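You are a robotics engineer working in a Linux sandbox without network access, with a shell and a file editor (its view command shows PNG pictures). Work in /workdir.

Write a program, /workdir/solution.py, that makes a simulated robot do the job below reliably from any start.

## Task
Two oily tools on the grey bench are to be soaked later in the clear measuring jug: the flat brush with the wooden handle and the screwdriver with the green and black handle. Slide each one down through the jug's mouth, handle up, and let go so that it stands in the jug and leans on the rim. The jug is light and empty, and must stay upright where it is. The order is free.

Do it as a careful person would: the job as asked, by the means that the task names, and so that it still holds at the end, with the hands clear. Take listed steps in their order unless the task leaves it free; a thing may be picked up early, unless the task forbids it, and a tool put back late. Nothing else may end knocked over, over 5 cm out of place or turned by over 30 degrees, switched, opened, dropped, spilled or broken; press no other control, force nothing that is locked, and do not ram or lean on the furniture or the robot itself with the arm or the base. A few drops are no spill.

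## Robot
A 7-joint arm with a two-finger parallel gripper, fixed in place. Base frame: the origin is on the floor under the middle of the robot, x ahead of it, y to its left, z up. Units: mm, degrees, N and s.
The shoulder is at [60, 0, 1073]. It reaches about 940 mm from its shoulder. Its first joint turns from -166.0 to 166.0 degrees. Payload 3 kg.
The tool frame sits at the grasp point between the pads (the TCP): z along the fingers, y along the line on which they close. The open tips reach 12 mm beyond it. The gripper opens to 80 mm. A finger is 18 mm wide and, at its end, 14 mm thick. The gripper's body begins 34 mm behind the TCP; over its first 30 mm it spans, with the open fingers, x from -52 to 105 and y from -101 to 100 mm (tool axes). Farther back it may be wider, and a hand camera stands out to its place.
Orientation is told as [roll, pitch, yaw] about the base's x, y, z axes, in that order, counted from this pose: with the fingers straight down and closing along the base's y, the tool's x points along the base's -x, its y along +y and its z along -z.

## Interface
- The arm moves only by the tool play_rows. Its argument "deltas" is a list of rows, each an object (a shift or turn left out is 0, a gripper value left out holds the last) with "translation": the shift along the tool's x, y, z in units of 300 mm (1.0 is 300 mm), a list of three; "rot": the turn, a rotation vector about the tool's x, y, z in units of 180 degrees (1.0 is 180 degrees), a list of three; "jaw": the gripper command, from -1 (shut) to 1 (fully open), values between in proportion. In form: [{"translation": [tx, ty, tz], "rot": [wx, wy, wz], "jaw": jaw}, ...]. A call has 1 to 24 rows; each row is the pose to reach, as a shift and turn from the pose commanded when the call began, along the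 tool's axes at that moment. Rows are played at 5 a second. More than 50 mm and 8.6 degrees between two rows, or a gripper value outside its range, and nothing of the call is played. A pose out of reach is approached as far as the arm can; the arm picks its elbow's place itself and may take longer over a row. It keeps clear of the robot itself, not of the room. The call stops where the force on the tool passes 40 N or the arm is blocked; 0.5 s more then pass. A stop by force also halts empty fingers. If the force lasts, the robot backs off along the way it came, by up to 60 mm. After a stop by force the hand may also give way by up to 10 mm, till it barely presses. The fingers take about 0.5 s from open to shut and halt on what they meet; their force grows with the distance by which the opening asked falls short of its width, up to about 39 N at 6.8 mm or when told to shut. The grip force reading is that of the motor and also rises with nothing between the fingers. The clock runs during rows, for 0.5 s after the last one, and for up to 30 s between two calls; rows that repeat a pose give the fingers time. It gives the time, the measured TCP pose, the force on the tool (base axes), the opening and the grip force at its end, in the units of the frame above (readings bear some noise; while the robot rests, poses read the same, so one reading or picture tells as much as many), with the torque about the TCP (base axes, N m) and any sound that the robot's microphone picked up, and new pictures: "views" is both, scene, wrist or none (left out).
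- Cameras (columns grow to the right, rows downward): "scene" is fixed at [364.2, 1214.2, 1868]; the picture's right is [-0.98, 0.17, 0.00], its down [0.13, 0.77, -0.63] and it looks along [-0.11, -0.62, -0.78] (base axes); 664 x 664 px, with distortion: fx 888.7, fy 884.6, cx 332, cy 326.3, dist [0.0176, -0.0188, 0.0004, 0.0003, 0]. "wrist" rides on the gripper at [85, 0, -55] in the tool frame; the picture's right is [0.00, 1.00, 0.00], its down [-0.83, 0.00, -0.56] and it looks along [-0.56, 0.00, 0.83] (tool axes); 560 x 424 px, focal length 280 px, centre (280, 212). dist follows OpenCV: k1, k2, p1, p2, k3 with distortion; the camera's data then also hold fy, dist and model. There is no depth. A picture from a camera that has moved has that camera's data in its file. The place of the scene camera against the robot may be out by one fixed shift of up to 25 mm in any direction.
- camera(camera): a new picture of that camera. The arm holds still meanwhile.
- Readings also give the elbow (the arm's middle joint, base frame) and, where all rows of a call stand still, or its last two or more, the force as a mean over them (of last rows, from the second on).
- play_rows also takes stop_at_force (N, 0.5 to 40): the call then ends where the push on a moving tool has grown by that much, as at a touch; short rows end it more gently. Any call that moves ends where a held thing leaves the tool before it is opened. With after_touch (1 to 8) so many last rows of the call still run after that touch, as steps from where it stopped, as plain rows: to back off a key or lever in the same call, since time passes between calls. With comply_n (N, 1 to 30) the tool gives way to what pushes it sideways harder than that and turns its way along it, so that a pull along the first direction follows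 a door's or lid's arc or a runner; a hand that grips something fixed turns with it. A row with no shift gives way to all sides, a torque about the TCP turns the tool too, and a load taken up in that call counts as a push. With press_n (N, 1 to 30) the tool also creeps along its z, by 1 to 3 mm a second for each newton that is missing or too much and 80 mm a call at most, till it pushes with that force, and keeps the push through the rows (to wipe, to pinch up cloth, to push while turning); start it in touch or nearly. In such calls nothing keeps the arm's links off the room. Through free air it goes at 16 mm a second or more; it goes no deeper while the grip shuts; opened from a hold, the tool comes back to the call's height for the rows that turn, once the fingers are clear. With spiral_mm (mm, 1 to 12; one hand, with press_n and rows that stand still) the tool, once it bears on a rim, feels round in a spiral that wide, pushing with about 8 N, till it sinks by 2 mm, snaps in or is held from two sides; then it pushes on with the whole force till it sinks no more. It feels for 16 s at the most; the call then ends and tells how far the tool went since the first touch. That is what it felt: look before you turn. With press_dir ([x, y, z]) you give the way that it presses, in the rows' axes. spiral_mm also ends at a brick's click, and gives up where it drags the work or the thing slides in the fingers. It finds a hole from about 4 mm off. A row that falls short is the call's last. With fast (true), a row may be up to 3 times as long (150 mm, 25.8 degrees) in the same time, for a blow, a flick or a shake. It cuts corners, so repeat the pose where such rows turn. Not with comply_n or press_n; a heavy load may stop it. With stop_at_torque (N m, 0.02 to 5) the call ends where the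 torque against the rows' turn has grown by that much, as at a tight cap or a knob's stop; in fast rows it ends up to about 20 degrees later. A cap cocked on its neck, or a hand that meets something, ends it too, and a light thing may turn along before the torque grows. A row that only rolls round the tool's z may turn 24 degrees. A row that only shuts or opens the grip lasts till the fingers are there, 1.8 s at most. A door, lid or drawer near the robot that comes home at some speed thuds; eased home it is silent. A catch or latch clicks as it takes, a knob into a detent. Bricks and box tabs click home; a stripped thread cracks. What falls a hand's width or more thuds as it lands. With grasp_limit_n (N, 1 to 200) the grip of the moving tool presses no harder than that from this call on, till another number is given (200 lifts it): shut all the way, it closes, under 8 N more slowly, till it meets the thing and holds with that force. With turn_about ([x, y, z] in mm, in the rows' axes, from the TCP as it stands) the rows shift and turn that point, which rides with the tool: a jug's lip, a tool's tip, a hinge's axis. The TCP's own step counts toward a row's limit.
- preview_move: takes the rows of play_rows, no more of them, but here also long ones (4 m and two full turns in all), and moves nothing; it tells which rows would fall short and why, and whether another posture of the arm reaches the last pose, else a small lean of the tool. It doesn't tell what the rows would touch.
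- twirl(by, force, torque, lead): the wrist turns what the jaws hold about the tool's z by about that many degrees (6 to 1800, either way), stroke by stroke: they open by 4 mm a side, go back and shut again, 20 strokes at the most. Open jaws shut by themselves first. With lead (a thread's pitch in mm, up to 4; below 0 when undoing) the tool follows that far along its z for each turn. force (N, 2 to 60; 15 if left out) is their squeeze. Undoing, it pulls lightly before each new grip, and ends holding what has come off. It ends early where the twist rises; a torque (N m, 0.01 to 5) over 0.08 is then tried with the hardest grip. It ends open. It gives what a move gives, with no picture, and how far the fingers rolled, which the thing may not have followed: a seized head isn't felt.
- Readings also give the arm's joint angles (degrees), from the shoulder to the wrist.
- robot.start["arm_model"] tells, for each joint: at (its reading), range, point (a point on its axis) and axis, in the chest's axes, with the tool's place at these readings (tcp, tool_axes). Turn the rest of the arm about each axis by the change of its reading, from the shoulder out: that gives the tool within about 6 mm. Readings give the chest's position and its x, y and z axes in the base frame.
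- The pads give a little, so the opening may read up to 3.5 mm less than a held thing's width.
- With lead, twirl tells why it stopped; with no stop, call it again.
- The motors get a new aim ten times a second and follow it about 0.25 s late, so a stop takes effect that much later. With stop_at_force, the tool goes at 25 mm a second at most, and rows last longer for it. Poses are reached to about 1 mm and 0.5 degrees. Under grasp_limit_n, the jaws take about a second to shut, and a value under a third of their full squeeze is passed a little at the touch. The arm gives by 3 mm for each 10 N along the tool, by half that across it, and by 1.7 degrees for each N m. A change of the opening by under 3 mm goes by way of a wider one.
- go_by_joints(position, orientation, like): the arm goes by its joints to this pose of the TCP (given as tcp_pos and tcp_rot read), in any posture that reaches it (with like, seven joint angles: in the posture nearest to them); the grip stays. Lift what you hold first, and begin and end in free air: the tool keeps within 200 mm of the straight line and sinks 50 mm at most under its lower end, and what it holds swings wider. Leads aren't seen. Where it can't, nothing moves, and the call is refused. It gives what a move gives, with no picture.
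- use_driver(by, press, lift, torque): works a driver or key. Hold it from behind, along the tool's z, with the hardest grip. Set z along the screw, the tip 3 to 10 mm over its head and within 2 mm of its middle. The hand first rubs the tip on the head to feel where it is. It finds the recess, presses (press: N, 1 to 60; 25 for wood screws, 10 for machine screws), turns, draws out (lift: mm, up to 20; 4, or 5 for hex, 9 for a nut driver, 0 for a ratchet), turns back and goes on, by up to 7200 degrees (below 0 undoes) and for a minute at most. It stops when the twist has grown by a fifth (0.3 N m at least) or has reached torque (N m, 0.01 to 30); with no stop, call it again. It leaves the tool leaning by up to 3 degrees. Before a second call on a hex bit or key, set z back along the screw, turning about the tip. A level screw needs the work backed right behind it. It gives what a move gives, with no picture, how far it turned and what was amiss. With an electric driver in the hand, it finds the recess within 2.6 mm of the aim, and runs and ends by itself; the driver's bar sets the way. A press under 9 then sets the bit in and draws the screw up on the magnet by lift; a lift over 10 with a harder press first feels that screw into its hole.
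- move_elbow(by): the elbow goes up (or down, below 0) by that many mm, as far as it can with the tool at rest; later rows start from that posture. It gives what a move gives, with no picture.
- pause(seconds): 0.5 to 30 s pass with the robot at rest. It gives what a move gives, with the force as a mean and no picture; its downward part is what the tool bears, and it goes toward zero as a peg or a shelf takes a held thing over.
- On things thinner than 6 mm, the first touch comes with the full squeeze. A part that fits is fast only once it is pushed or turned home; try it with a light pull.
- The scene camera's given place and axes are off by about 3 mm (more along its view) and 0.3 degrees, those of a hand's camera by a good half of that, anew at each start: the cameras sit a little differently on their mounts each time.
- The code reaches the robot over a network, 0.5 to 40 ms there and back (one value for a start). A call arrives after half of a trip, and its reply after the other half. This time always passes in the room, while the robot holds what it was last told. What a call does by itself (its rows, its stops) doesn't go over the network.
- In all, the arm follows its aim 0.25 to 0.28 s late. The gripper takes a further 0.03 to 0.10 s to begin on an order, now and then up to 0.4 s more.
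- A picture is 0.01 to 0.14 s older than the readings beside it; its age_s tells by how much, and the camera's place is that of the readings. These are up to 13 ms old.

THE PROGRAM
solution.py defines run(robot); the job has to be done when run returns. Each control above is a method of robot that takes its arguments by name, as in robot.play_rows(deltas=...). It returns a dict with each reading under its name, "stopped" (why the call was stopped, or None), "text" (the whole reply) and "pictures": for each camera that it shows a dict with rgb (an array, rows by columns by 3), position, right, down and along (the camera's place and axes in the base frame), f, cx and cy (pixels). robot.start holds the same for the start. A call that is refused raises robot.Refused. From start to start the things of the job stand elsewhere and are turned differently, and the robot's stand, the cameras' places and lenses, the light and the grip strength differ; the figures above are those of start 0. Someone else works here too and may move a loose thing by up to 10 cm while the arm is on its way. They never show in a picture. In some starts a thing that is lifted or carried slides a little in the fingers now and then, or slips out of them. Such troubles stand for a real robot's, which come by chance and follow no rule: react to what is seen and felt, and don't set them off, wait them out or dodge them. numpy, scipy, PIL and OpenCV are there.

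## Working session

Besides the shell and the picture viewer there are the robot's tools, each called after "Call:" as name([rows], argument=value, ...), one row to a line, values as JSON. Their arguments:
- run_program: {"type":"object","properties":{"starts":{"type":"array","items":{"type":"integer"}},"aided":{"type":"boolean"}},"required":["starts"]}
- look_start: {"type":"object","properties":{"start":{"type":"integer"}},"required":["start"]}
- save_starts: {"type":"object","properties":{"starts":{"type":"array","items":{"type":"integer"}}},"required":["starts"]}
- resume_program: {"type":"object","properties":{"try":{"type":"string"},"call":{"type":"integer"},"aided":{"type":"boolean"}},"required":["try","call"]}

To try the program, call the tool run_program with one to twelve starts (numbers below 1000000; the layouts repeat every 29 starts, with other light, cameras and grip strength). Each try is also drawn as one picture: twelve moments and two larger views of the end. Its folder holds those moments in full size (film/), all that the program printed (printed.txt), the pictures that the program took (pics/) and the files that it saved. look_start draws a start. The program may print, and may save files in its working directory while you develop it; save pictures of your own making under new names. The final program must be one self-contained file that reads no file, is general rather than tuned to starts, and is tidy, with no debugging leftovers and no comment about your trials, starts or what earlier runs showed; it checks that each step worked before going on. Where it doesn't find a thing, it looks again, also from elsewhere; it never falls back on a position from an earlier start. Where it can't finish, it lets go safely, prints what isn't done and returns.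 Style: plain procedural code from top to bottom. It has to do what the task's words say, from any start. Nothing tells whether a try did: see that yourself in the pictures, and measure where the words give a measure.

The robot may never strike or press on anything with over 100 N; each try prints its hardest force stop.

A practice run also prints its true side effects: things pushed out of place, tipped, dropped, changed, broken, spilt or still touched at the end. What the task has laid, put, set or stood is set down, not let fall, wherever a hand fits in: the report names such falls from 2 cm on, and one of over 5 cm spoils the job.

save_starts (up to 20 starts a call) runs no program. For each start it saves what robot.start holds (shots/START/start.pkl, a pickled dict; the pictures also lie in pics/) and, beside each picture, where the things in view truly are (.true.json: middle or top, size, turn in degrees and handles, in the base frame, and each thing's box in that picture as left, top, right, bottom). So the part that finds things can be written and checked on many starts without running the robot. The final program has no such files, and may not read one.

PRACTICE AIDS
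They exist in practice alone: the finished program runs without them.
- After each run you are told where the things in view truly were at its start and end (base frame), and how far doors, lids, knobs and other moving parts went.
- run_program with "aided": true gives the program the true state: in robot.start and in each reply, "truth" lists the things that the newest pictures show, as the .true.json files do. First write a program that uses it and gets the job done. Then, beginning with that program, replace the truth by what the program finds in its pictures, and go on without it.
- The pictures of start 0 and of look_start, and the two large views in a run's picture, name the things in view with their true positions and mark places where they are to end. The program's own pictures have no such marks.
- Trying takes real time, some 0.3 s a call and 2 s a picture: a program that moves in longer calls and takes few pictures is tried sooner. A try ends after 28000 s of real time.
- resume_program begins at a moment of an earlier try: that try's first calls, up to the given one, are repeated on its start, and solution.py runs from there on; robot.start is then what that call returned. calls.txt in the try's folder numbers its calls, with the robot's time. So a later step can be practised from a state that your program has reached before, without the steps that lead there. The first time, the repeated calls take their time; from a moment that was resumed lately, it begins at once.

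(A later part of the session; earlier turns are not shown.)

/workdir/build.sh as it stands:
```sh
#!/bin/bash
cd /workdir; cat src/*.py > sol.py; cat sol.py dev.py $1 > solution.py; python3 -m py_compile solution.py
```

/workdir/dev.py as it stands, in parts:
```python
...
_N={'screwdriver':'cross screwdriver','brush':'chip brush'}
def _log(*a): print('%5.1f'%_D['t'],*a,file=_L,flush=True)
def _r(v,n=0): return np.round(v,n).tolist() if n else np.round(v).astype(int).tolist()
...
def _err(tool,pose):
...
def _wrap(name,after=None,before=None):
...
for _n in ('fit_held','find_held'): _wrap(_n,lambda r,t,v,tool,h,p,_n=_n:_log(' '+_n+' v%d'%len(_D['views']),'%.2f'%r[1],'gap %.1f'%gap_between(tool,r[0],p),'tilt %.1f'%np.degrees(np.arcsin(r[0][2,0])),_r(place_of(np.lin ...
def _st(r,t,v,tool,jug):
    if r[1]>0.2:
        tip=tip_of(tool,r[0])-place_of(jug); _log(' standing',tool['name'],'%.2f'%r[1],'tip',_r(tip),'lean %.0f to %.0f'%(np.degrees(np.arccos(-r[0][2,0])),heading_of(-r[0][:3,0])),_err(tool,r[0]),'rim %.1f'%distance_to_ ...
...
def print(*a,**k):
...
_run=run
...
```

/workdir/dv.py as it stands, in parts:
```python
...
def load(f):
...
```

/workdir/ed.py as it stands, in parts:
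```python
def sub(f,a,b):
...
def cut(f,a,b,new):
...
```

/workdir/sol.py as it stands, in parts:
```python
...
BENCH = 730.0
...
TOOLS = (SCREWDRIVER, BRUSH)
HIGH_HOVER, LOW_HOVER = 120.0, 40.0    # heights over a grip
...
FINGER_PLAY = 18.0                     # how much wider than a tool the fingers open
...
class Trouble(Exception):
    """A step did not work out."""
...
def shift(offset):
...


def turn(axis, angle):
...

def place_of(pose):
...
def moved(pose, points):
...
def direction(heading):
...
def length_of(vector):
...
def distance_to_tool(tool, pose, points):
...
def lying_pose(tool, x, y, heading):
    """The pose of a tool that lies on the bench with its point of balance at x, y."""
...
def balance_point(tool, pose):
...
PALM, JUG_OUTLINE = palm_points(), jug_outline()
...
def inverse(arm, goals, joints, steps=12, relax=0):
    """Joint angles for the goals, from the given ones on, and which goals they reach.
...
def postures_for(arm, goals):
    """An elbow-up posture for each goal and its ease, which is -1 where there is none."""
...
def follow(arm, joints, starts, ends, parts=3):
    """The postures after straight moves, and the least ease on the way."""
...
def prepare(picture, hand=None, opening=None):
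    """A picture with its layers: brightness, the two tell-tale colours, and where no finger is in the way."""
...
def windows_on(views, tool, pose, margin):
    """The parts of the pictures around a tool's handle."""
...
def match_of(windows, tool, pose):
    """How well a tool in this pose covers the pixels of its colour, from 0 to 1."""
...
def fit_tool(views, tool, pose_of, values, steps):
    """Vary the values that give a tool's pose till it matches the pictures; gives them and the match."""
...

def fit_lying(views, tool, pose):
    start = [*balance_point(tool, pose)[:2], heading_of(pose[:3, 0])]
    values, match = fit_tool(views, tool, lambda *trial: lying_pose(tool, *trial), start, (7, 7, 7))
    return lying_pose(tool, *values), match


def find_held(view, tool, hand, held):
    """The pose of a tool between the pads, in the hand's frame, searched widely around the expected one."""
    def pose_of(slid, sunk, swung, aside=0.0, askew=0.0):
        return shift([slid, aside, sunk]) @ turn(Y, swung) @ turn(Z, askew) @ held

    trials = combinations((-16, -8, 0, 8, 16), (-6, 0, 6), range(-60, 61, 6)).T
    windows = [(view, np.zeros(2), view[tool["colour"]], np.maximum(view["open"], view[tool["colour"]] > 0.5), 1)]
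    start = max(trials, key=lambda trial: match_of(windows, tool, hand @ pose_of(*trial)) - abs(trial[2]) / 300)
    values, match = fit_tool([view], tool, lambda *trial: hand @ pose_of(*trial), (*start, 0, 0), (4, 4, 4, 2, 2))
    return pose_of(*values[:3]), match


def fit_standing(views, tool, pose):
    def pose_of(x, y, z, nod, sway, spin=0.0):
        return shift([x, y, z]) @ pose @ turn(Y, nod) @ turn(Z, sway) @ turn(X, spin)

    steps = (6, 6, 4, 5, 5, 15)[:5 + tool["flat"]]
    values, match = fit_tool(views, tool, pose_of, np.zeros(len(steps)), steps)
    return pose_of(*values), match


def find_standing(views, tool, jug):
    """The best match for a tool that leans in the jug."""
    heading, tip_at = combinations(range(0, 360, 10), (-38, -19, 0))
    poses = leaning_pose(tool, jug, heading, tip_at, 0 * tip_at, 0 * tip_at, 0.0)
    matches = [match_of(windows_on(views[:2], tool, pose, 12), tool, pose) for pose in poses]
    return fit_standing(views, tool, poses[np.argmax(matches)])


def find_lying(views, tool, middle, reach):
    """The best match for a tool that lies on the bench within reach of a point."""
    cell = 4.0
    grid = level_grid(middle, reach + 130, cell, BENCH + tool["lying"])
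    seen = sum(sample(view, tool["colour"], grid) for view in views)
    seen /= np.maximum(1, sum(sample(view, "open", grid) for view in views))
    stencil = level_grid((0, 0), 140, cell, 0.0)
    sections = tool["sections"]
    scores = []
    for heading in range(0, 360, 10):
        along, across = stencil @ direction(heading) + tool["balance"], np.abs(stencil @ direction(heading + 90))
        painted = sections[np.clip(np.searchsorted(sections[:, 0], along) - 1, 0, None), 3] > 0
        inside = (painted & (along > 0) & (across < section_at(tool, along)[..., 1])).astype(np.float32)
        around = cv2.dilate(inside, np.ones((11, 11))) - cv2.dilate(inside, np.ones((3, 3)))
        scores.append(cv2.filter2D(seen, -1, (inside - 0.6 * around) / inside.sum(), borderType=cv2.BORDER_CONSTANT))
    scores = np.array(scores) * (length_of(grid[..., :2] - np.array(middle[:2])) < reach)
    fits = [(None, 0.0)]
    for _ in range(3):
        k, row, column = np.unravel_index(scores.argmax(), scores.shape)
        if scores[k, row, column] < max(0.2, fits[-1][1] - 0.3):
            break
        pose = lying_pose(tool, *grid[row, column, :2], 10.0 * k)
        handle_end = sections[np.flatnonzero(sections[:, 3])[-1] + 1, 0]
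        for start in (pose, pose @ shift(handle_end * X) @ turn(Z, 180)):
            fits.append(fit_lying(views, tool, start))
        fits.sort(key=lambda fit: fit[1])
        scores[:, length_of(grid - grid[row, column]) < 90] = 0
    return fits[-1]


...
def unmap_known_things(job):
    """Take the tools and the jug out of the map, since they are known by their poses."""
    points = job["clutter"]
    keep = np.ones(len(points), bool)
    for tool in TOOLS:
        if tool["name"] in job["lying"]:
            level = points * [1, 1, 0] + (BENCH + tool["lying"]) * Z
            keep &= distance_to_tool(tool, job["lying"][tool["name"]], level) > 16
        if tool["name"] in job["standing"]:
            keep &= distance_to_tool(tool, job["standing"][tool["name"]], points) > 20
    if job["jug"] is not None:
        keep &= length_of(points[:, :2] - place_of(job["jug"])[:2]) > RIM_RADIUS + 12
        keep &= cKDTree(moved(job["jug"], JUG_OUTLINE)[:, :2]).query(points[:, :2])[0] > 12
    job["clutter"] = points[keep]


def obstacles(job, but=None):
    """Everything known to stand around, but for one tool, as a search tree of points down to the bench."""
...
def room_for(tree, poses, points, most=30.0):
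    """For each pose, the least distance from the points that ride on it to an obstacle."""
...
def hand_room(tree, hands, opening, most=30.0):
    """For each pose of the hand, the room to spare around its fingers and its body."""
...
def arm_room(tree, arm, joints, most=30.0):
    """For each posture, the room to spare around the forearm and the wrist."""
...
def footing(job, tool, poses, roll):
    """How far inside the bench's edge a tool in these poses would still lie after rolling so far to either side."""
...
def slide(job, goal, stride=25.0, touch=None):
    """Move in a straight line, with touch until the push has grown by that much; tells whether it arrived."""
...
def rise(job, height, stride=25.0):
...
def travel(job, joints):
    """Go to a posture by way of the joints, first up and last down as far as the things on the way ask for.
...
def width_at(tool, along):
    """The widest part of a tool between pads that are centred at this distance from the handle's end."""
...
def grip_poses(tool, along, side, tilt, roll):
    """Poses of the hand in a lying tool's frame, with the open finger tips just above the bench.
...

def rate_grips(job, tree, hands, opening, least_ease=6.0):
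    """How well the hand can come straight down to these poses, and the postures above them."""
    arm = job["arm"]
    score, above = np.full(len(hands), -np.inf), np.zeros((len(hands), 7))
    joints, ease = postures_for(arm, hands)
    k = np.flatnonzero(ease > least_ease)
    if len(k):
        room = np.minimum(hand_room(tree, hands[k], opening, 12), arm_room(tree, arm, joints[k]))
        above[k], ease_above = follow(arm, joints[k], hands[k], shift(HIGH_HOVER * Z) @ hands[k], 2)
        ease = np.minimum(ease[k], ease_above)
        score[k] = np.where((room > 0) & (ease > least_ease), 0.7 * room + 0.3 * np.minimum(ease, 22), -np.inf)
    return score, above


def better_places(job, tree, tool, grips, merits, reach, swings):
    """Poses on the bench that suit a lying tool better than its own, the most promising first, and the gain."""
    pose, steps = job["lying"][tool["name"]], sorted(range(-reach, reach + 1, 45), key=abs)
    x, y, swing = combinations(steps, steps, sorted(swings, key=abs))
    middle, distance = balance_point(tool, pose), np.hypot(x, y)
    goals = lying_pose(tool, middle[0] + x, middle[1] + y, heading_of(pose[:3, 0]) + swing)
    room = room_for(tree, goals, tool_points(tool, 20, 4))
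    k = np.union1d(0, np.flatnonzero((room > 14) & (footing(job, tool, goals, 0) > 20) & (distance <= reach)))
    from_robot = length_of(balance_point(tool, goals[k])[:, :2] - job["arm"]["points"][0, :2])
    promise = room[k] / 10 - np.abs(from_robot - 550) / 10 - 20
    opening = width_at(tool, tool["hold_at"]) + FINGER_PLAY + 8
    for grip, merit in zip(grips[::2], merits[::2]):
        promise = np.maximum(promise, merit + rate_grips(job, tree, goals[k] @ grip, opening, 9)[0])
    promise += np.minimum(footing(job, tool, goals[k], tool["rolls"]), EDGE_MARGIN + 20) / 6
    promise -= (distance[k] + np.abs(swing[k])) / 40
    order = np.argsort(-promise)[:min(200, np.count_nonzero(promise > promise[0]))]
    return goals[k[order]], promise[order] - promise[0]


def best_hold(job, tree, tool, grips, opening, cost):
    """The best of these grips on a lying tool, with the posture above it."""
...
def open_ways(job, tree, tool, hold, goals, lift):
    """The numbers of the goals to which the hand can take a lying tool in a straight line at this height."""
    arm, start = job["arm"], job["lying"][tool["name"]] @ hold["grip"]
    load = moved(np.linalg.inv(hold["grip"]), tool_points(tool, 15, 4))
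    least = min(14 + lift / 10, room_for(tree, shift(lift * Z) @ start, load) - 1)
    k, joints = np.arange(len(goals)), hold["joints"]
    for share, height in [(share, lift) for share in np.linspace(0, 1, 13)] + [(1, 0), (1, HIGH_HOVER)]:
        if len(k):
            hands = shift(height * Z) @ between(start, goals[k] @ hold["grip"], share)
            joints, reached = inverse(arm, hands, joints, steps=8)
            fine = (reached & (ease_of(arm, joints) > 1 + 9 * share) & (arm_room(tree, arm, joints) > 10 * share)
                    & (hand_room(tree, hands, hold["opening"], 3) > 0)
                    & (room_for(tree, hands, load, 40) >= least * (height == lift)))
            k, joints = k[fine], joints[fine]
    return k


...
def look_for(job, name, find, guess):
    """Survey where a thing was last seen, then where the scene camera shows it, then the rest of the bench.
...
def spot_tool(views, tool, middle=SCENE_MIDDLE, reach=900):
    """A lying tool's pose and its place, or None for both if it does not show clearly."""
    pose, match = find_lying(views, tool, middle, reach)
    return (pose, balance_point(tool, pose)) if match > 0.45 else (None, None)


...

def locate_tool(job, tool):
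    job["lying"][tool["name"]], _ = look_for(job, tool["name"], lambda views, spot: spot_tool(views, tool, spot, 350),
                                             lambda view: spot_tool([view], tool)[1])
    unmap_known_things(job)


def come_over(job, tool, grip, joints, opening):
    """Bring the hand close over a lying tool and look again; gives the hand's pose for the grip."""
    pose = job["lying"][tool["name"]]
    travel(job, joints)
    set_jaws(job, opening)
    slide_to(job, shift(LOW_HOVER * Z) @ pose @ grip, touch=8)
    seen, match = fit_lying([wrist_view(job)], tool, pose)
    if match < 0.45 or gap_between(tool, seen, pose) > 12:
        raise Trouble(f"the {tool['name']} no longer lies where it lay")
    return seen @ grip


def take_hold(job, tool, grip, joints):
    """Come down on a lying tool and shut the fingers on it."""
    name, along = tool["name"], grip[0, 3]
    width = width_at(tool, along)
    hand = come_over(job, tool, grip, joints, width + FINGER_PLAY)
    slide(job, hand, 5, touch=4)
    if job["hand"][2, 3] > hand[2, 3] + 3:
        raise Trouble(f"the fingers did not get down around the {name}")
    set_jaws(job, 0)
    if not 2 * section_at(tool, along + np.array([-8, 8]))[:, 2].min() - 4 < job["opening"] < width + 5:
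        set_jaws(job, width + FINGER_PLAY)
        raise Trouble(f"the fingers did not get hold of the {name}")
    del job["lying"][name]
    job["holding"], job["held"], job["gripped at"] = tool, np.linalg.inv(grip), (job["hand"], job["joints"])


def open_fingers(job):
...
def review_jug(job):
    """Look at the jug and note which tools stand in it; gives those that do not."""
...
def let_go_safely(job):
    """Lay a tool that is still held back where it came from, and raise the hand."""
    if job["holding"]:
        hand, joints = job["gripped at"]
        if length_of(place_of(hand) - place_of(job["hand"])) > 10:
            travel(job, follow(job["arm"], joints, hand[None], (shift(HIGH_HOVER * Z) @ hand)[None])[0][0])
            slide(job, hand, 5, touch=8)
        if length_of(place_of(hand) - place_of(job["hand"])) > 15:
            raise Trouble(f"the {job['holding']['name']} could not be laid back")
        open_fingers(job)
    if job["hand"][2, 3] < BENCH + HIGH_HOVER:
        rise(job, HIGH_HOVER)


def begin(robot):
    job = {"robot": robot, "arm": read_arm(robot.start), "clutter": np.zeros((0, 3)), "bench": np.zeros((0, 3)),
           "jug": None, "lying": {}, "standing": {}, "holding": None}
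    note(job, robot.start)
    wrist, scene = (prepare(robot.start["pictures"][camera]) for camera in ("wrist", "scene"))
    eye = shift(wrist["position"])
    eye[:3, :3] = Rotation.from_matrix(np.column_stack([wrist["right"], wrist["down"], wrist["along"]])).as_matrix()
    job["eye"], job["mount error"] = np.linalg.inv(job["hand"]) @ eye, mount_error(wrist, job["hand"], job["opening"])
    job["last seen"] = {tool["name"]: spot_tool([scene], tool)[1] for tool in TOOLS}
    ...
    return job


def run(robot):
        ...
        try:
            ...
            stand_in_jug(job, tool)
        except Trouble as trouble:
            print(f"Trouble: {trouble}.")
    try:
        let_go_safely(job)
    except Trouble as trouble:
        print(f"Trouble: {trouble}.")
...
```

```bash
cd /workdir && cp -r src src_bak_022 && cat > e.py <<'E'
from ed import *
cut('30_vision.py','def fit_lying','def find_held','''def fit_lying(views, tool, pose):
    """The pose of a tool that lies nearly so, and the match."""
    middle = balance_point(tool, pose)

    def pose_of(x, y, swing):
        return shift(middle + [x, y, 0]) @ turn(Z, swing) @ shift(-middle) @ pose

    values, match = fit_tool(views, tool, pose_of, (0, 0, 0), (7, 7, 7))
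    return pose_of(*values), match


''')
sub('30_vision.py','''def fit_standing(views, tool, pose):
''','''def fit_freely(views, tool, pose):
    """The pose of a tool that is near this one in space, and the match."""
''')
sub('30_vision.py','return fit_standing(','return fit_freely(')
sub('30_vision.py','''        handle_end = sections[np.flatnonzero(sections[:, 3])[-1] + 1, 0]
        for start in (pose, pose @ shift(handle_end * X) @ turn(Z, 180)):
            fits.append(fit_lying(views, tool, start))
''','''        handle_end = sections[np.flatnonzero(sections[:, 3])[-1] + 1, 0]
        other_way = lying_pose(tool, *moved(pose, [(handle_end - tool["balance"]) * X])[0, :2], 10.0 * k + 180)
        fits += [fit_lying(views, tool, start) for start in (pose, other_way)]
''')
sub('35_map.py','''            level = points * [1, 1, 0] + (BENCH + tool["lying"]) * Z
            keep &= distance_to_tool(tool, job["lying"][tool["name"]], level) > 16
''','''            pose = job["lying"][tool["name"]]
            keep &= distance_to_tool(tool, pose, points * [1, 1, 0] + balance_point(tool, pose) * Z) > 16
''')
cut('50_plan.py','def rate_grips','def better_places','''def rate_grips(job, tree, hands, opening, least_ease=6.0):
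    """How well the hand can come straight down to these poses, and the postures above them."""
    arm, marks = job["arm"], [0 * X, 100 * X, -100 * Z]
    score, above = np.full(len(hands), -np.inf), np.zeros((len(hands), 7))
    joints, ease = postures_for(arm, hands)
    k = np.flatnonzero(ease > least_ease)
    if len(k):
        room = np.minimum(hand_room(tree, hands[k], opening, 12), arm_room(tree, arm, joints[k]))
        above[k], ease_above = follow(arm, joints[k], hands[k], shift(HIGH_HOVER * Z) @ hands[k], 2)
        ease = np.minimum(ease[k], ease_above)
        score[k] = np.where((room > 0) & (ease > least_ease), 0.7 * room + 0.3 * np.minimum(ease, 22), -np.inf)
    for failed in job["failed grips"]:
        score -= 12 * (length_of(moved(hands, marks) - moved(failed, marks)).max(-1) < 22)
    return score, above


''')
sub('50_plan.py','''    least = min(14 + lift / 10, room_for(tree, shift(lift * Z) @ start, load) - 1)
''','''    at_start = room_for(tree, shift(lift * Z) @ start, load)
''')
sub('50_plan.py','''            joints, reached = inverse(arm, hands, joints, steps=8)
''','''            joints, reached = inverse(arm, hands, joints, steps=8)
            least = np.clip(at_start, min(9, 36 * share), 15 + lift / 10) - 1 if height == lift else 0
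''')
sub('50_plan.py','''>= least * (height == lift)))''','''>= least))''')
sub('60_steps.py','''if match > 0.45 else (None, None)''','''if match > (0.45 if len(views) == 1 else 0.52) else (None, None)''')
cut('60_steps.py','def locate_tool','def come_over','''def locate_tool(job, tool):
    """Find where a tool lies, be it flat on the bench or propped up by something."""
    pose, views = look_for(job, tool["name"], lambda views, spot: spot_tool(views, tool, spot, 350),
                           lambda view: spot_tool([view], tool)[1])
    propped, match = fit_freely(views, tool, pose)
    raised = moved(propped, [0 * X, 100 * X])[:, 2] - moved(pose, [0 * X, 100 * X])[:, 2]
    clearly = raised.max() > 7 and match > fit_lying(views, tool, pose)[1] + 0.02
    job["lying"][tool["name"]] = propped if clearly else pose
    unmap_known_things(job)


''')
sub('60_steps.py','''    """Bring the hand close over a lying tool and look again; gives the hand's pose for the grip."""
    pose = job["lying"][tool["name"]]
''','''    """Bring the hand close over a lying tool and look again; gives the hand's pose for the grip.

    The grip counts as failed until the tool is held by it.
    """
    pose = job["lying"][tool["name"]]
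    job["failed grips"].append(pose @ grip)
''')
sub('60_steps.py','''    del job["lying"][name]
''','''    del job["lying"][name], job["failed grips"][-1]
''')
sub('60_steps.py','''"standing": {}, "holding": None}''','''"standing": {}, "holding": None, "failed grips": []}''')
sub('60_steps.py','''place_of(job["hand"])) > 15:''','''place_of(job["hand"])) > 40:''')
sub('60_steps.py','''        except Trouble as trouble:
            print(f"Trouble: {trouble}.")
    try:
        let_go_safely(job)
    except Trouble as trouble:''','''        except (Trouble, robot.Refused) as trouble:
            print(f"Trouble: {trouble}.")
    try:
        let_go_safely(job)
    except (Trouble, robot.Refused) as trouble:''')
sub('../dev.py',"def _st(r,t,v,tool,jug):","""_wrap('fit_freely',lambda r,t,v,tool,p:abs(p[2,0])<0.2 and _log(' free %.2f flat %.2f'%(r[1],match_of(windows_on(v,tool,p,12),tool,p)),'raised',_r(moved(r[0],[0*X,100*X])[:,2]-moved(p,[0*X,100*X])[:,2],1),'roll %.0f'%np.degrees(np.arcsin(r[0][2,1])),_err(tool,r[0])))
def _st(r,t,v,tool,jug):""")
E
python3 e.py && ./build.sh && cat > t_free.py <<'E'
import pickle,sys,glob
from multiprocessing import Pool
from sol import *
def one(d):
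    D=pickle.load(open(d+'/dev.pkl','rb')); out=[]
    for job in D['jobs']:
        for tool in TOOLS:
            pose=job['lying'].get(tool['name'])
            if pose is None: continue
            k=[i for i,V in enumerate(D['views']) if np.allclose(V['hand'],job['hand'])]
            if not k: continue
            views=[prepare(V['pic'],V['hand'],V['opening']) for V in D['views'][k[0]-3:k[0]+1]]
            p,m0=fit_lying(views,tool,pose)
            if m0<0.5: continue
            q,m=fit_freely(views,tool,p)
            r=moved(q,[0*X,100*X])[:,2]-moved(p,[0*X,100*X])[:,2]
            out.append((tool['name'][:2],round(m0,2),round(m-m0,3),r.round(1).tolist(),d[5:]))
    return out
R=sum(Pool(2).map(one,glob.glob('runs/02[12]_*')),[])
print(len(R))
for n in ('sc','br'):
    A=[r for r in R if r[0]==n]
    print(np.percentile([r[2] for r in A],[0,50,90,100]),np.percentile([max(r[3]) for r in A],[0,10,50,90,100]))
    for r in sorted(A,key=lambda r:-max(r[3]))[:4]: print(r)
E
python3 t_free.py
```

```text
123
[0.016  0.0425 0.061  0.071 ] [-7.4  -6.35 -2.45 -0.31  2.9 ]
('sc', np.float64(0.83), np.float64(0.06), [-6.1, 2.9], '022_start224')
('sc', np.float64(0.82), np.float64(0.053), [-9.9, 0.7], '022_start227')
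('sc', np.float64(0.81), np.float64(0.056), [-10.7, 0.2], '022_start224')
('sc', np.float64(0.8), np.float64(0.065), [-12.2, 0.2], '021_start204')
[0.002 0.006 0.011 0.019] [1.  1.8 2.7 3.7 4.9]
('br', np.float64(0.96), np.float64(0.007), [4.9, -0.4], '021_start128')
('br', np.float64(0.95), np.float64(0.009), [4.2, 0.9], '022_start227')
('br', np.float64(0.95), np.float64(0.008), [4.2, 0.1], '022_start225')
('br', np.float64(0.95), np.float64(0.014), [4.1, 2.0], '021_start128')
```

```bash
cd /workdir && cat > x_prop.py <<'E'
def experiment(robot):
    rng=np.random.default_rng(int(robot.start['pictures']['scene']['rgb'].sum()))
    job=begin(robot); review_jug(job)
    tool=TOOLS[rng.integers(2)]; case=['handle on','tip on','jug'][rng.integers(3)]
    seen={}
    try:
        for k in range(3):
            locate_tool(job,tool); seen.update(_D['truth']); seen.update({t['name']:t for t in robot.start['truth']})
            tray=seen.get('parts tray'); tree=obstacles(job,but=tool); pose=job['lying'][tool['name']]
            along=np.array([tool['balance']+10]*6); grips=grip_poses(tool,along,np.array([0,180]*3),np.array([0,0,20,20,-20,-20.]),0*along)
            hold=best_hold(job,tree,tool,grips,width_at(tool,along[0])+FINGER_PLAY,0)
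            if not np.isfinite(hold['score']): raise Trouble('setup: no hold')
            try: take_hold(job,tool,hold['grip'],hold['joints']); break
            except Trouble as t: _log('setup',t); let_go_safely(job)
        goals=[]
        if tray is None: case='jug'
        if case=='jug':
            for h in range(0,360,30):
                for s in (90,-90):
                    c=place_of(job['jug'])+direction(h)*(82 if tool['flat'] else 74)+direction(h+s)*rng.uniform(0,40)
                    goals.append(lying_pose(tool,c[0],c[1],h+s))
        else:
            c=np.array(tray['centre'])
            for h,r in ((0,100),(90,55),(180,100),(270,55)):
                for skew in (-25,0,25):
                    h0=tray['yaw']+h; e=c+direction(h0)*r
                    if case=='handle on': m=e+direction(h0+skew)*(tool['balance']-30); goals.append(shift(18*Z)@lying_pose(tool,m[0],m[1],h0+skew))
                    else: m=e+direction(h0+skew)*(tool['length']-tool['balance']-35); goals.append(shift(18*Z)@lying_pose(tool,m[0],m[1],h0+skew+180))
        goals=np.array(goals); hands=goals@hold['grip']
        if case=='jug':
            job['saved jug']=job['jug']
        j,e=postures_for(job['arm'],shift(170*Z)@hands); e=np.minimum(e,postures_for(job['arm'],hands)[1])
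        room=room_for(tree,hands,PALM,40); ok=(e>10)&(room>8)&(footing(job,tool,goals,0)>20)
        _log('SETUP',tool['name'],case,ok.sum())
        if not ok.any(): let_go_safely(job); raise Trouble('setup: no goal')
        k=rng.choice(np.flatnonzero(ok))
        rise(job,170,15); travel(job,j[k]); slide(job,shift(25*Z)@hands[k],15,touch=8); slide(job,shift(-20*Z)@hands[k],3,touch=2); open_fingers(job); rise(job,150); 
    except Trouble as t: _log('SETUP failed',t); let_go_safely(job)
    travel(job,np.array(robot.start['joint angles']))
    a=robot.start['arm_model']; robot.start=dict(robot.play_rows(deltas=[{"jaw":1.0}]*4,views="both")); robot.start["arm_model"]=a
    _log('SETUP done',{k:(t['centre'],t['tilt']) for k,t in _D['truth'].items() if k in _N.values()})
    _run(robot)
E
./build.sh x_prop.py; grep -n "arm_model\|chest position" sol.py | head
```

```text
227:    model, chest = start["arm_model"], np.array(start["chest position"])
```

Call:
run_program(starts=[232,236,247,250,254,255,261,279], aided=true)

```text
start 232: the program crashed; ended at 23 s after 18 calls; force stops 0; side effects: none; picture: runs/023_start232/film.png
truly, at the start (base frame, mm): chip brush middle [359.0, 695.0, 738.0], turned 150.0 degrees; measuring jug middle [356.0, 484.0, 802.0], turned 40.0 degrees; cross screwdriver middle [364.0, 178.0, 745.0], turned 22.0 degrees
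truly, at the end (base frame, mm): chip brush middle [359.0, 695.0, 738.0], turned 150.0 degrees; measuring jug middle [356.0, 484.0, 802.0], turned 40.0 degrees; cross screwdriver middle [364.0, 178.0, 745.0], turned 22.0 degrees; milled heart middle [536.0, 415.0, 743.0], turned -86.0 degrees; milled heart middle [536.0, 349.0, 743.0], turned -93.0 degrees; parts tray middle [535.0, 351.0, 739.0], turned -89.0 degrees
Traceback (most recent call last):
  File "solution.py", line 1446, in run
    try: (globals().get('experiment') or _run)(_Robot(robot))
         ~~~~~~~~~~~~~~~~~~~~~~~~~~~~~~~~~~~~~^^^^^^^^^^^^^^^
  File "solution.py", line 1460, in experiment
    hold=best_hold(job,tree,tool,grips,width_at(tool,along[0])+FINGER_PLAY,0)
  File "solution.py", line 994, in best_hold
    return {"score": score[best] - cost[best], "grip": grips[best], "joints": above[best], "opening": opening}
                                   ~~~~^^^^^^
TypeError: 'int' object is not subscriptable

start 236: the program crashed; ended at 24 s after 18 calls; force stops 0; side effects: none; picture: runs/023_start236/film.png
truly, at the start (base frame, mm): chip brush middle [514.0, 362.0, 738.0], turned 70.0 degrees; measuring jug middle [584.0, 126.0, 802.0], turned 171.0 degrees; cross screwdriver middle [909.0, -45.0, 745.0], turned -161.0 degrees
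truly, at the end (base frame, mm): chip brush middle [514.0, 362.0, 738.0], turned 70.0 degrees; measuring jug middle [584.0, 126.0, 802.0], turned 171.0 degrees; cross screwdriver middle [909.0, -45.0, 745.0], turned -161.0 degrees; milled heart middle [756.0, 345.0, 743.0], turned 4.0 degrees; milled heart middle [822.0, 345.0, 743.0], turned -3.0 degrees; parts tray middle [820.0, 344.0, 739.0], turned 1.0 degrees
Traceback (most recent call last):
  File "solution.py", line 1446, in run
    try: (globals().get('experiment') or _run)(_Robot(robot))
         ~~~~~~~~~~~~~~~~~~~~~~~~~~~~~~~~~~~~~^^^^^^^^^^^^^^^
  File "solution.py", line 1460, in experiment
    hold=best_hold(job,tree,tool,grips,width_at(tool,along[0])+FINGER_PLAY,0)
  File "solution.py", line 994, in best_hold
    return {"score": score[best] - cost[best], "grip": grips[best], "joints": above[best], "opening": opening}
                                   ~~~~^^^^^^
TypeError: 'int' object is not subscriptable

start 247: the program crashed; ended at 23 s after 18 calls; force stops 0; side effects: none; picture: runs/023_start247/film.png
truly, at the start (base frame, mm): chip brush middle [846.0, 358.0, 738.0], turned -25.0 degrees; measuring jug middle [735.0, 111.0, 802.0], turned 118.0 degrees; cross screwdriver middle [520.0, -204.0, 745.0], turned 67.0 degrees
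truly, at the end (base frame, mm): chip brush middle [846.0, 358.0, 738.0], turned -25.0 degrees; measuring jug middle [735.0, 111.0, 802.0], turned 118.0 degrees; cross screwdriver middle [520.0, -204.0, 745.0], turned 67.0 degrees; light switch middle [405.0, -412.0, 782.0], turned to 60.0 degrees (shut 0.0, open 60.0); main switch middle [455.0, -467.0, 795.0], turned to 90.0 degrees (shut 0.0, open 90.0); vice switch middle [356.0, -462.0, 782.0], turned to 0.0 degrees (shut 0.0, open 60.0); aluminium blank middle [604.0, -396.0, 771.0], turned -135.0 degrees; program switch middle [303.0, -515.0, 782.0], turned to 0.0 degrees (shut 0.0, open 60.0); aluminium blank middle [664.0, -336.0, 771.0], turned -135.0 degrees; blank rack middle [652.0, -383.0, 741.0], turned -135.0 degrees; aluminium blank middle [700.0, -371.0, 771.0], turned -135.0 degrees; table button middle [253.0, -567.0, 775.0], slid to -0.0 (shut 0.0, open 4.0); reset button middle [221.0, -598.0, 775.0], slid to -0.0 (shut 0.0, open 4.0)
truly, parts that move: light switch turns from 0 (shut) to 60 (open) degrees: 60 at the start, 60 to 60 on the way, 60 at the end; main switch turns from 0 (shut) to 90 (open) degrees: 90 at the start, 90 to 90 on the way, 90 at the end; vice switch turns from 0 (shut) to 60 (open) degrees: 0 at the start, 0 to 0 on the way, 0 at the end; program switch turns from 0 (shut) to 60 (open) degrees: 0 at the start, 0 to 0 on the way, 0 at the end; table button slides from 0 (shut) to 4 (open) mm: -0 at the start, -0 to -0 on the way, -0 at the end; reset button slides from 0 (shut) to 4 (open) mm: -0 at the start, -0 to -0 on the way, -0 at the end
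Traceback (most recent call last):
  File "solution.py", line 1446, in run
    try: (globals().get('experiment') or _run)(_Robot(robot))
         ~~~~~~~~~~~~~~~~~~~~~~~~~~~~~~~~~~~~~^^^^^^^^^^^^^^^
  File "solution.py", line 1460, in experiment
    hold=best_hold(job,tree,tool,grips,width_at(tool,along[0])+FINGER_PLAY,0)
  File "solution.py", line 994, in best_hold
    return {"score": score[best] - cost[best], "grip": grips[best], "joints": above[best], "opening": opening}
                                   ~~~~^^^^^^
TypeError: 'int' object is not subscriptable

start 250: the program crashed; ended at 24 s after 18 calls; force stops 0; side effects: none; picture: runs/023_start250/film.png
truly, at the start (base frame, mm): chip brush middle [781.0, 267.0, 738.0], turned 174.0 degrees; measuring jug middle [692.0, 43.0, 802.0], turned 123.0 degrees; cross screwdriver middle [590.0, -11.0, 745.0], turned -45.0 degrees; light switch middle [441.0, -377.0, 782.0], turned to 60.0 degrees (shut 0.0, open 60.0); aluminium blank middle [606.0, -326.0, 771.0], turned -135.0 degrees; aluminium blank middle [666.0, -266.0, 771.0], turned -135.0 degrees
truly, at the end (base frame, mm): chip brush middle [781.0, 267.0, 738.0], turned 174.0 degrees; measuring jug middle [692.0, 43.0, 802.0], turned 123.0 degrees; cross screwdriver middle [590.0, -11.0, 745.0], turned -45.0 degrees
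truly, parts that move: light switch turns from 0 (shut) to 60 (open) degrees: 60 at the start, 60 to 60 on the way, 60 at the end
Traceback (most recent call last):
  File "solution.py", line 1446, in run
    try: (globals().get('experiment') or _run)(_Robot(robot))
         ~~~~~~~~~~~~~~~~~~~~~~~~~~~~~~~~~~~~~^^^^^^^^^^^^^^^
  File "solution.py", line 1460, in experiment
    hold=best_hold(job,tree,tool,grips,width_at(tool,along[0])+FINGER_PLAY,0)
  File "solution.py", line 994, in best_hold
    return {"score": score[best] - cost[best], "grip": grips[best], "joints": above[best], "opening": opening}
                                   ~~~~^^^^^^
TypeError: 'int' object is not subscriptable

start 254: the program crashed; ended at 22 s after 19 calls; force stops 0; side effects: none; picture: runs/023_start254/film.png
truly, at the start (base frame, mm): chip brush middle [360.0, 239.0, 738.0], turned 81.0 degrees; measuring jug middle [554.0, 189.0, 802.0], turned 3.0 degrees; cross screwdriver middle [857.0, 120.0, 745.0], turned 41.0 degrees
truly, at the end (base frame, mm): chip brush middle [360.0, 239.0, 738.0], turned 81.0 degrees; measuring jug middle [554.0, 189.0, 802.0], turned 3.0 degrees; cross screwdriver middle [857.0, 120.0, 745.0], turned 41.0 degrees; milled heart middle [595.0, 386.0, 743.0], turned 4.0 degrees
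Traceback (most recent call last):
  File "solution.py", line 1446, in run
    try: (globals().get('experiment') or _run)(_Robot(robot))
         ~~~~~~~~~~~~~~~~~~~~~~~~~~~~~~~~~~~~~^^^^^^^^^^^^^^^
  File "solution.py", line 1460, in experiment
    hold=best_hold(job,tree,tool,grips,width_at(tool,along[0])+FINGER_PLAY,0)
  File "solution.py", line 994, in best_hold
    return {"score": score[best] - cost[best], "grip": grips[best], "joints": above[best], "opening": opening}
                                   ~~~~^^^^^^
TypeError: 'int' object is not subscriptable

start 255: the program crashed; ended at 23 s after 18 calls; force stops 0; side effects: none; picture: runs/023_start255/film.png
truly, at the start (base frame, mm): chip brush middle [392.0, 679.0, 738.0], turned 150.0 degrees; measuring jug middle [341.0, 490.0, 802.0], turned -83.0 degrees; cross screwdriver middle [316.0, 263.0, 745.0], turned 177.0 degrees; aluminium blank middle [510.0, 131.0, 771.0], turned -90.0 degrees; aluminium blank middle [510.0, 216.0, 771.0], turned -90.0 degrees; aluminium blank middle [560.0, 216.0, 771.0], turned -90.0 degrees; blank rack middle [535.0, 173.0, 741.0], turned -90.0 degrees; light switch middle [528.0, -55.0, 782.0], turned to 60.0 degrees (shut 0.0, open 60.0); main switch middle [602.0, -58.0, 795.0], turned to 90.0 degrees (shut 0.0, open 90.0); milled heart middle [536.0, 411.0, 743.0], turned -93.0 degrees; vice switch middle [528.0, -125.0, 782.0], turned to 0.0 degrees (shut 0.0, open 60.0)
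truly, at the end (base frame, mm): chip brush middle [392.0, 679.0, 738.0], turned 150.0 degrees; measuring jug middle [341.0, 490.0, 802.0], turned -83.0 degrees; cross screwdriver middle [316.0, 263.0, 745.0], turned 177.0 degrees; milled heart middle [536.0, 477.0, 743.0], turned -86.0 degrees; milled heart middle [536.0, 411.0, 743.0], turned -93.0 degrees; parts tray middle [535.0, 413.0, 739.0], turned -89.0 degrees
truly, parts that move: light switch turns from 0 (shut) to 60 (open) degrees: 60 at the start, 60 to 60 on the way, 60 at the end; main switch turns from 0 (shut) to 90 (open) degrees: 90 at the start, 90 to 90 on the way, 90 at the end; vice switch turns from 0 (shut) to 60 (open) degrees: 0 at the start, 0 to 0 on the way, 0 at the end
Traceback (most recent call last):
  File "solution.py", line 1446, in run
    try: (globals().get('experiment') or _run)(_Robot(robot))
         ~~~~~~~~~~~~~~~~~~~~~~~~~~~~~~~~~~~~~^^^^^^^^^^^^^^^
  File "solution.py", line 1460, in experiment
    hold=best_hold(job,tree,tool,grips,width_at(tool,along[0])+FINGER_PLAY,0)
  File "solution.py", line 994, in best_hold
    return {"score": score[best] - cost[best], "grip": grips[best], "joints": above[best], "opening": opening}
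                                   ~~~~^^^^^^
TypeError: 'int' object is not subscriptable

start 261: the program crashed; ended at 22 s after 18 calls; force stops 0; side effects: none; picture: runs/023_start261/film.png
truly, at the start (base frame, mm): chip brush middle [359.0, 695.0, 738.0], turned 150.0 degrees; measuring jug middle [356.0, 484.0, 802.0], turned 40.0 degrees; cross screwdriver middle [364.0, 178.0, 745.0], turned 22.0 degrees; aluminium blank middle [510.0, 68.0, 771.0], turned -90.0 degrees
truly, at the end (base frame, mm): chip brush middle [359.0, 695.0, 738.0], turned 150.0 degrees; measuring jug middle [356.0, 484.0, 802.0], turned 40.0 degrees; cross screwdriver middle [364.0, 178.0, 745.0], turned 22.0 degrees; aluminium blank middle [510.0, 153.0, 771.0], turned -90.0 degrees; aluminium blank middle [510.0, 68.0, 771.0], turned -90.0 degrees; aluminium blank middle [560.0, 153.0, 771.0], turned -90.0 degrees; blank rack middle [535.0, 111.0, 741.0], turned -90.0 degrees; milled heart middle [536.0, 349.0, 743.0], turned -93.0 degrees; parts tray middle [535.0, 351.0, 739.0], turned -89.0 degrees; light switch middle [528.0, -155.0, 782.0], turned to 60.0 degrees (shut 0.0, open 60.0)
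truly, parts that move: light switch turns from 0 (shut) to 60 (open) degrees: 60 at the start, 60 to 60 on the way, 60 at the end
Traceback (most recent call last):
  File "solution.py", line 1446, in run
    try: (globals().get('experiment') or _run)(_Robot(robot))
         ~~~~~~~~~~~~~~~~~~~~~~~~~~~~~~~~~~~~~^^^^^^^^^^^^^^^
  File "solution.py", line 1460, in experiment
    hold=best_hold(job,tree,tool,grips,width_at(tool,along[0])+FINGER_PLAY,0)
  File "solution.py", line 994, in best_hold
    return {"score": score[best] - cost[best], "grip": grips[best], "joints": above[best], "opening": opening}
                                   ~~~~^^^^^^
TypeError: 'int' object is not subscriptable

start 279: the program crashed; ended at 21 s after 18 calls; force stops 0; side effects: none; picture: runs/023_start279/film.png
truly, at the start (base frame, mm): chip brush middle [781.0, 267.0, 738.0], turned 174.0 degrees; measuring jug middle [692.0, 43.0, 802.0], turned 123.0 degrees; cross screwdriver middle [590.0, -11.0, 745.0], turned -45.0 degrees
truly, at the end (base frame, mm): chip brush middle [781.0, 267.0, 738.0], turned 174.0 degrees; measuring jug middle [692.0, 43.0, 802.0], turned 123.0 degrees; cross screwdriver middle [590.0, -11.0, 745.0], turned -45.0 degrees; aluminium blank middle [666.0, -266.0, 771.0], turned -135.0 degrees; aluminium blank middle [606.0, -326.0, 771.0], turned -135.0 degrees; aluminium blank middle [701.0, -302.0, 771.0], turned -135.0 degrees; blank rack middle [653.0, -314.0, 741.0], turned -135.0 degrees; milled heart middle [822.0, -146.0, 743.0], turned -138.0 degrees; parts tray middle [823.0, -144.0, 739.0], turned -134.0 degrees; main switch middle [491.0, -431.0, 795.0], turned to 90.0 degrees (shut 0.0, open 90.0);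 milled heart middle [869.0, -99.0, 743.0], turned -131.0 degrees
truly, parts that move: light switch turns from 0 (shut) to 60 (open) degrees: 60 at the start, 60 to 60 on the way, 60 at the end; main switch turns from 0 (shut) to 90 (open) degrees: 90 at the start, 90 to 90 on the way, 90 at the end
Traceback (most recent call last):
  File "solution.py", line 1446, in run
    try: (globals().get('experiment') or _run)(_Robot(robot))
         ~~~~~~~~~~~~~~~~~~~~~~~~~~~~~~~~~~~~~^^^^^^^^^^^^^^^
  File "solution.py", line 1460, in experiment
    hold=best_hold(job,tree,tool,grips,width_at(tool,along[0])+FINGER_PLAY,0)
  File "solution.py", line 994, in best_hold
    return {"score": score[best] - cost[best], "grip": grips[best], "joints": above[best], "opening": opening}
                                   ~~~~^^^^^^
TypeError: 'int' object is not subscriptable
```

```bash
cd /workdir && sed -i 's/+FINGER_PLAY,0)/+FINGER_PLAY,0*along)/' x_prop.py && ./build.sh x_prop.py
```

```text
(no output)
```

Call:
run_program(starts=[232,236], aided=true)

```text
start 232: the program ran to its end; ended at 343 s after 199 calls; force stops 0; side effects: none; picture: runs/024_start232/film.png
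truly, at the start (base frame, mm): chip brush middle [359.0, 695.0, 738.0], turned 150.0 degrees; measuring jug middle [356.0, 484.0, 802.0], turned 40.0 degrees; cross screwdriver middle [364.0, 178.0, 745.0], turned 22.0 degrees
truly, at the end (base frame, mm): chip brush middle [388.0, 451.0, 842.0], turned 150.0 degrees; measuring jug middle [359.0, 480.0, 802.0], turned 48.0 degrees; cross screwdriver middle [350.0, 473.0, 824.0], turned -110.0 degrees; milled heart middle [536.0, 415.0, 743.0], turned -86.0 degrees; milled heart middle [536.0, 349.0, 743.0], turned -93.0 degrees; parts tray middle [535.0, 351.0, 739.0], turned -89.0 degrees; aluminium blank middle [510.0, 153.0, 771.0], turned -90.0 degrees
truly, parts that move: light switch turns from 0 (shut) to 60 (open) degrees: 60 at the start, 60 to 60 on the way, 60 at the end; main switch turns from 0 (shut) to 90 (open) degrees: 90 at the start, 90 to 90 on the way, 90 at the end; vice switch turns from 0 (shut) to 60 (open) degrees: 0 at the start, 0 to 0 on the way, 0 at the end
Trouble: the brush no longer lies where it lay.
Both tools stand in the jug.

start 236: the program ran to its end; ended at 291 s after 171 calls; force stops 0; side effects: none; picture: runs/024_start236/film.png
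truly, at the start (base frame, mm): chip brush middle [514.0, 362.0, 738.0], turned 70.0 degrees; measuring jug middle [584.0, 126.0, 802.0], turned 171.0 degrees; cross screwdriver middle [909.0, -45.0, 745.0], turned -161.0 degrees
truly, at the end (base frame, mm): chip brush middle [625.0, 152.0, 841.0], turned -135.0 degrees; measuring jug middle [583.0, 126.0, 802.0], turned 171.0 degrees; cross screwdriver middle [600.0, 121.0, 824.0], turned 135.0 degrees; milled heart middle [756.0, 345.0, 743.0], turned 4.0 degrees
Both tools stand in the jug.
```

```bash
cd /workdir && python3 rep.py 024 | cut -c1-500; grep -hE "SETUP| free" runs/024*/dev.txt | cut -c1-170
```

```text
232: br@130/0.0 REF s.49 drag3 sc@56/-0.45 sc@26/0.69 P23>60/h24 s.49 s.45 drag3 br@140/0.0 [213 brush no longer lies where it lay.] drag3 br@154/0.0 br@30/0.34 P13>-30/h83 s.58 s.56 JUG+3,-4 [342 Both tools stand in jug.] sc [-13,-39,2] 30>71 r-1.6 br [14,-4,10] 14>-30 r0.1
236: br@130/0.0 s.63 drag3 sc@182/0.06 sc@26/0.69 P23>-45/h24 s.61 s.61 drag3 br@140/0.0 br@30/0.64 P13>45/h37 P13>45/h31 s.53 s.54 [290 Both tools stand in jug.] sc [-28,29,3] 30>-45 r-1.0 br [4,6,11] 17>45 r0.5
 23.5  free 0.96 flat 0.96 raised [0.3, -2.1] roll -2 err mid [-5.4, 0.6, -2.0] dir [-0.6, -1.4]
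 37.7 SETUP brush tip on 2
 64.1 SETUP done {'chip brush': ([654.0, 383.0, 747.0], 7), 'cross screwdriver': ([364.0, 178.0, 745.0], 0)}
 86.6  free 0.85 flat 0.81 raised [-4.4, -6.7] roll -0 err mid [-0.9, -1.1, -9.5] dir [-0.8, -4.8]
124.4  free 0.85 flat 0.81 raised [-11.9, -6.5] roll -0 err mid [-1.6, -0.3, -9.1] dir [-0.9, -0.4]
198.6  free 0.97 flat 0.95 raised [-0.2, 6.1] roll -5 err mid [-4.2, -1.1, -1.6] dir [-0.4, -2.7]
239.3  free 0.97 flat 0.94 raised [0.7, 8.3] roll -4 err mid [-2.7, 0.8, 0.9] dir [-0.4, -1.9]
281.3  free 0.96 flat 0.96 raised [2.8, 0.8] roll -1 err mid [-4.9, -0.0, 1.0] dir [-0.2, -1.2]
 21.8  free 0.96 flat 0.95 raised [2.9, 2.4] roll 2 err mid [-5.2, 0.1, 2.8] dir [-0.2, -0.3]
 36.5 SETUP brush handle on 4
 38.5 SETUP failed the brush slipped out of the fingers
 44.4 SETUP done {'chip brush': ([515.0, 362.0, 738.0], 0), 'cross screwdriver': ([909.0, -45.0, 745.0], 0)}
 68.2  free 0.85 flat 0.82 raised [-6.1, -5.3] roll 0 err mid [-3.1, 0.8, -8.1] dir [-0.3, -3.0]
115.3  free 0.86 flat 0.81 raised [-13.0, -1.5] roll -0 err mid [-2.1, -0.9, -3.7] dir [-0.2, 3.1]
185.1  free 0.96 flat 0.96 raised [3.1, 0.8] roll -5 err mid [-3.3, 0.0, 1.0] dir [-0.4, -1.3]
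225.5  free 0.96 flat 0.96 raised [2.8, -0.7] roll 6 err mid [-3.8, 0.4, -0.7] dir [0.3, -2.1]
```

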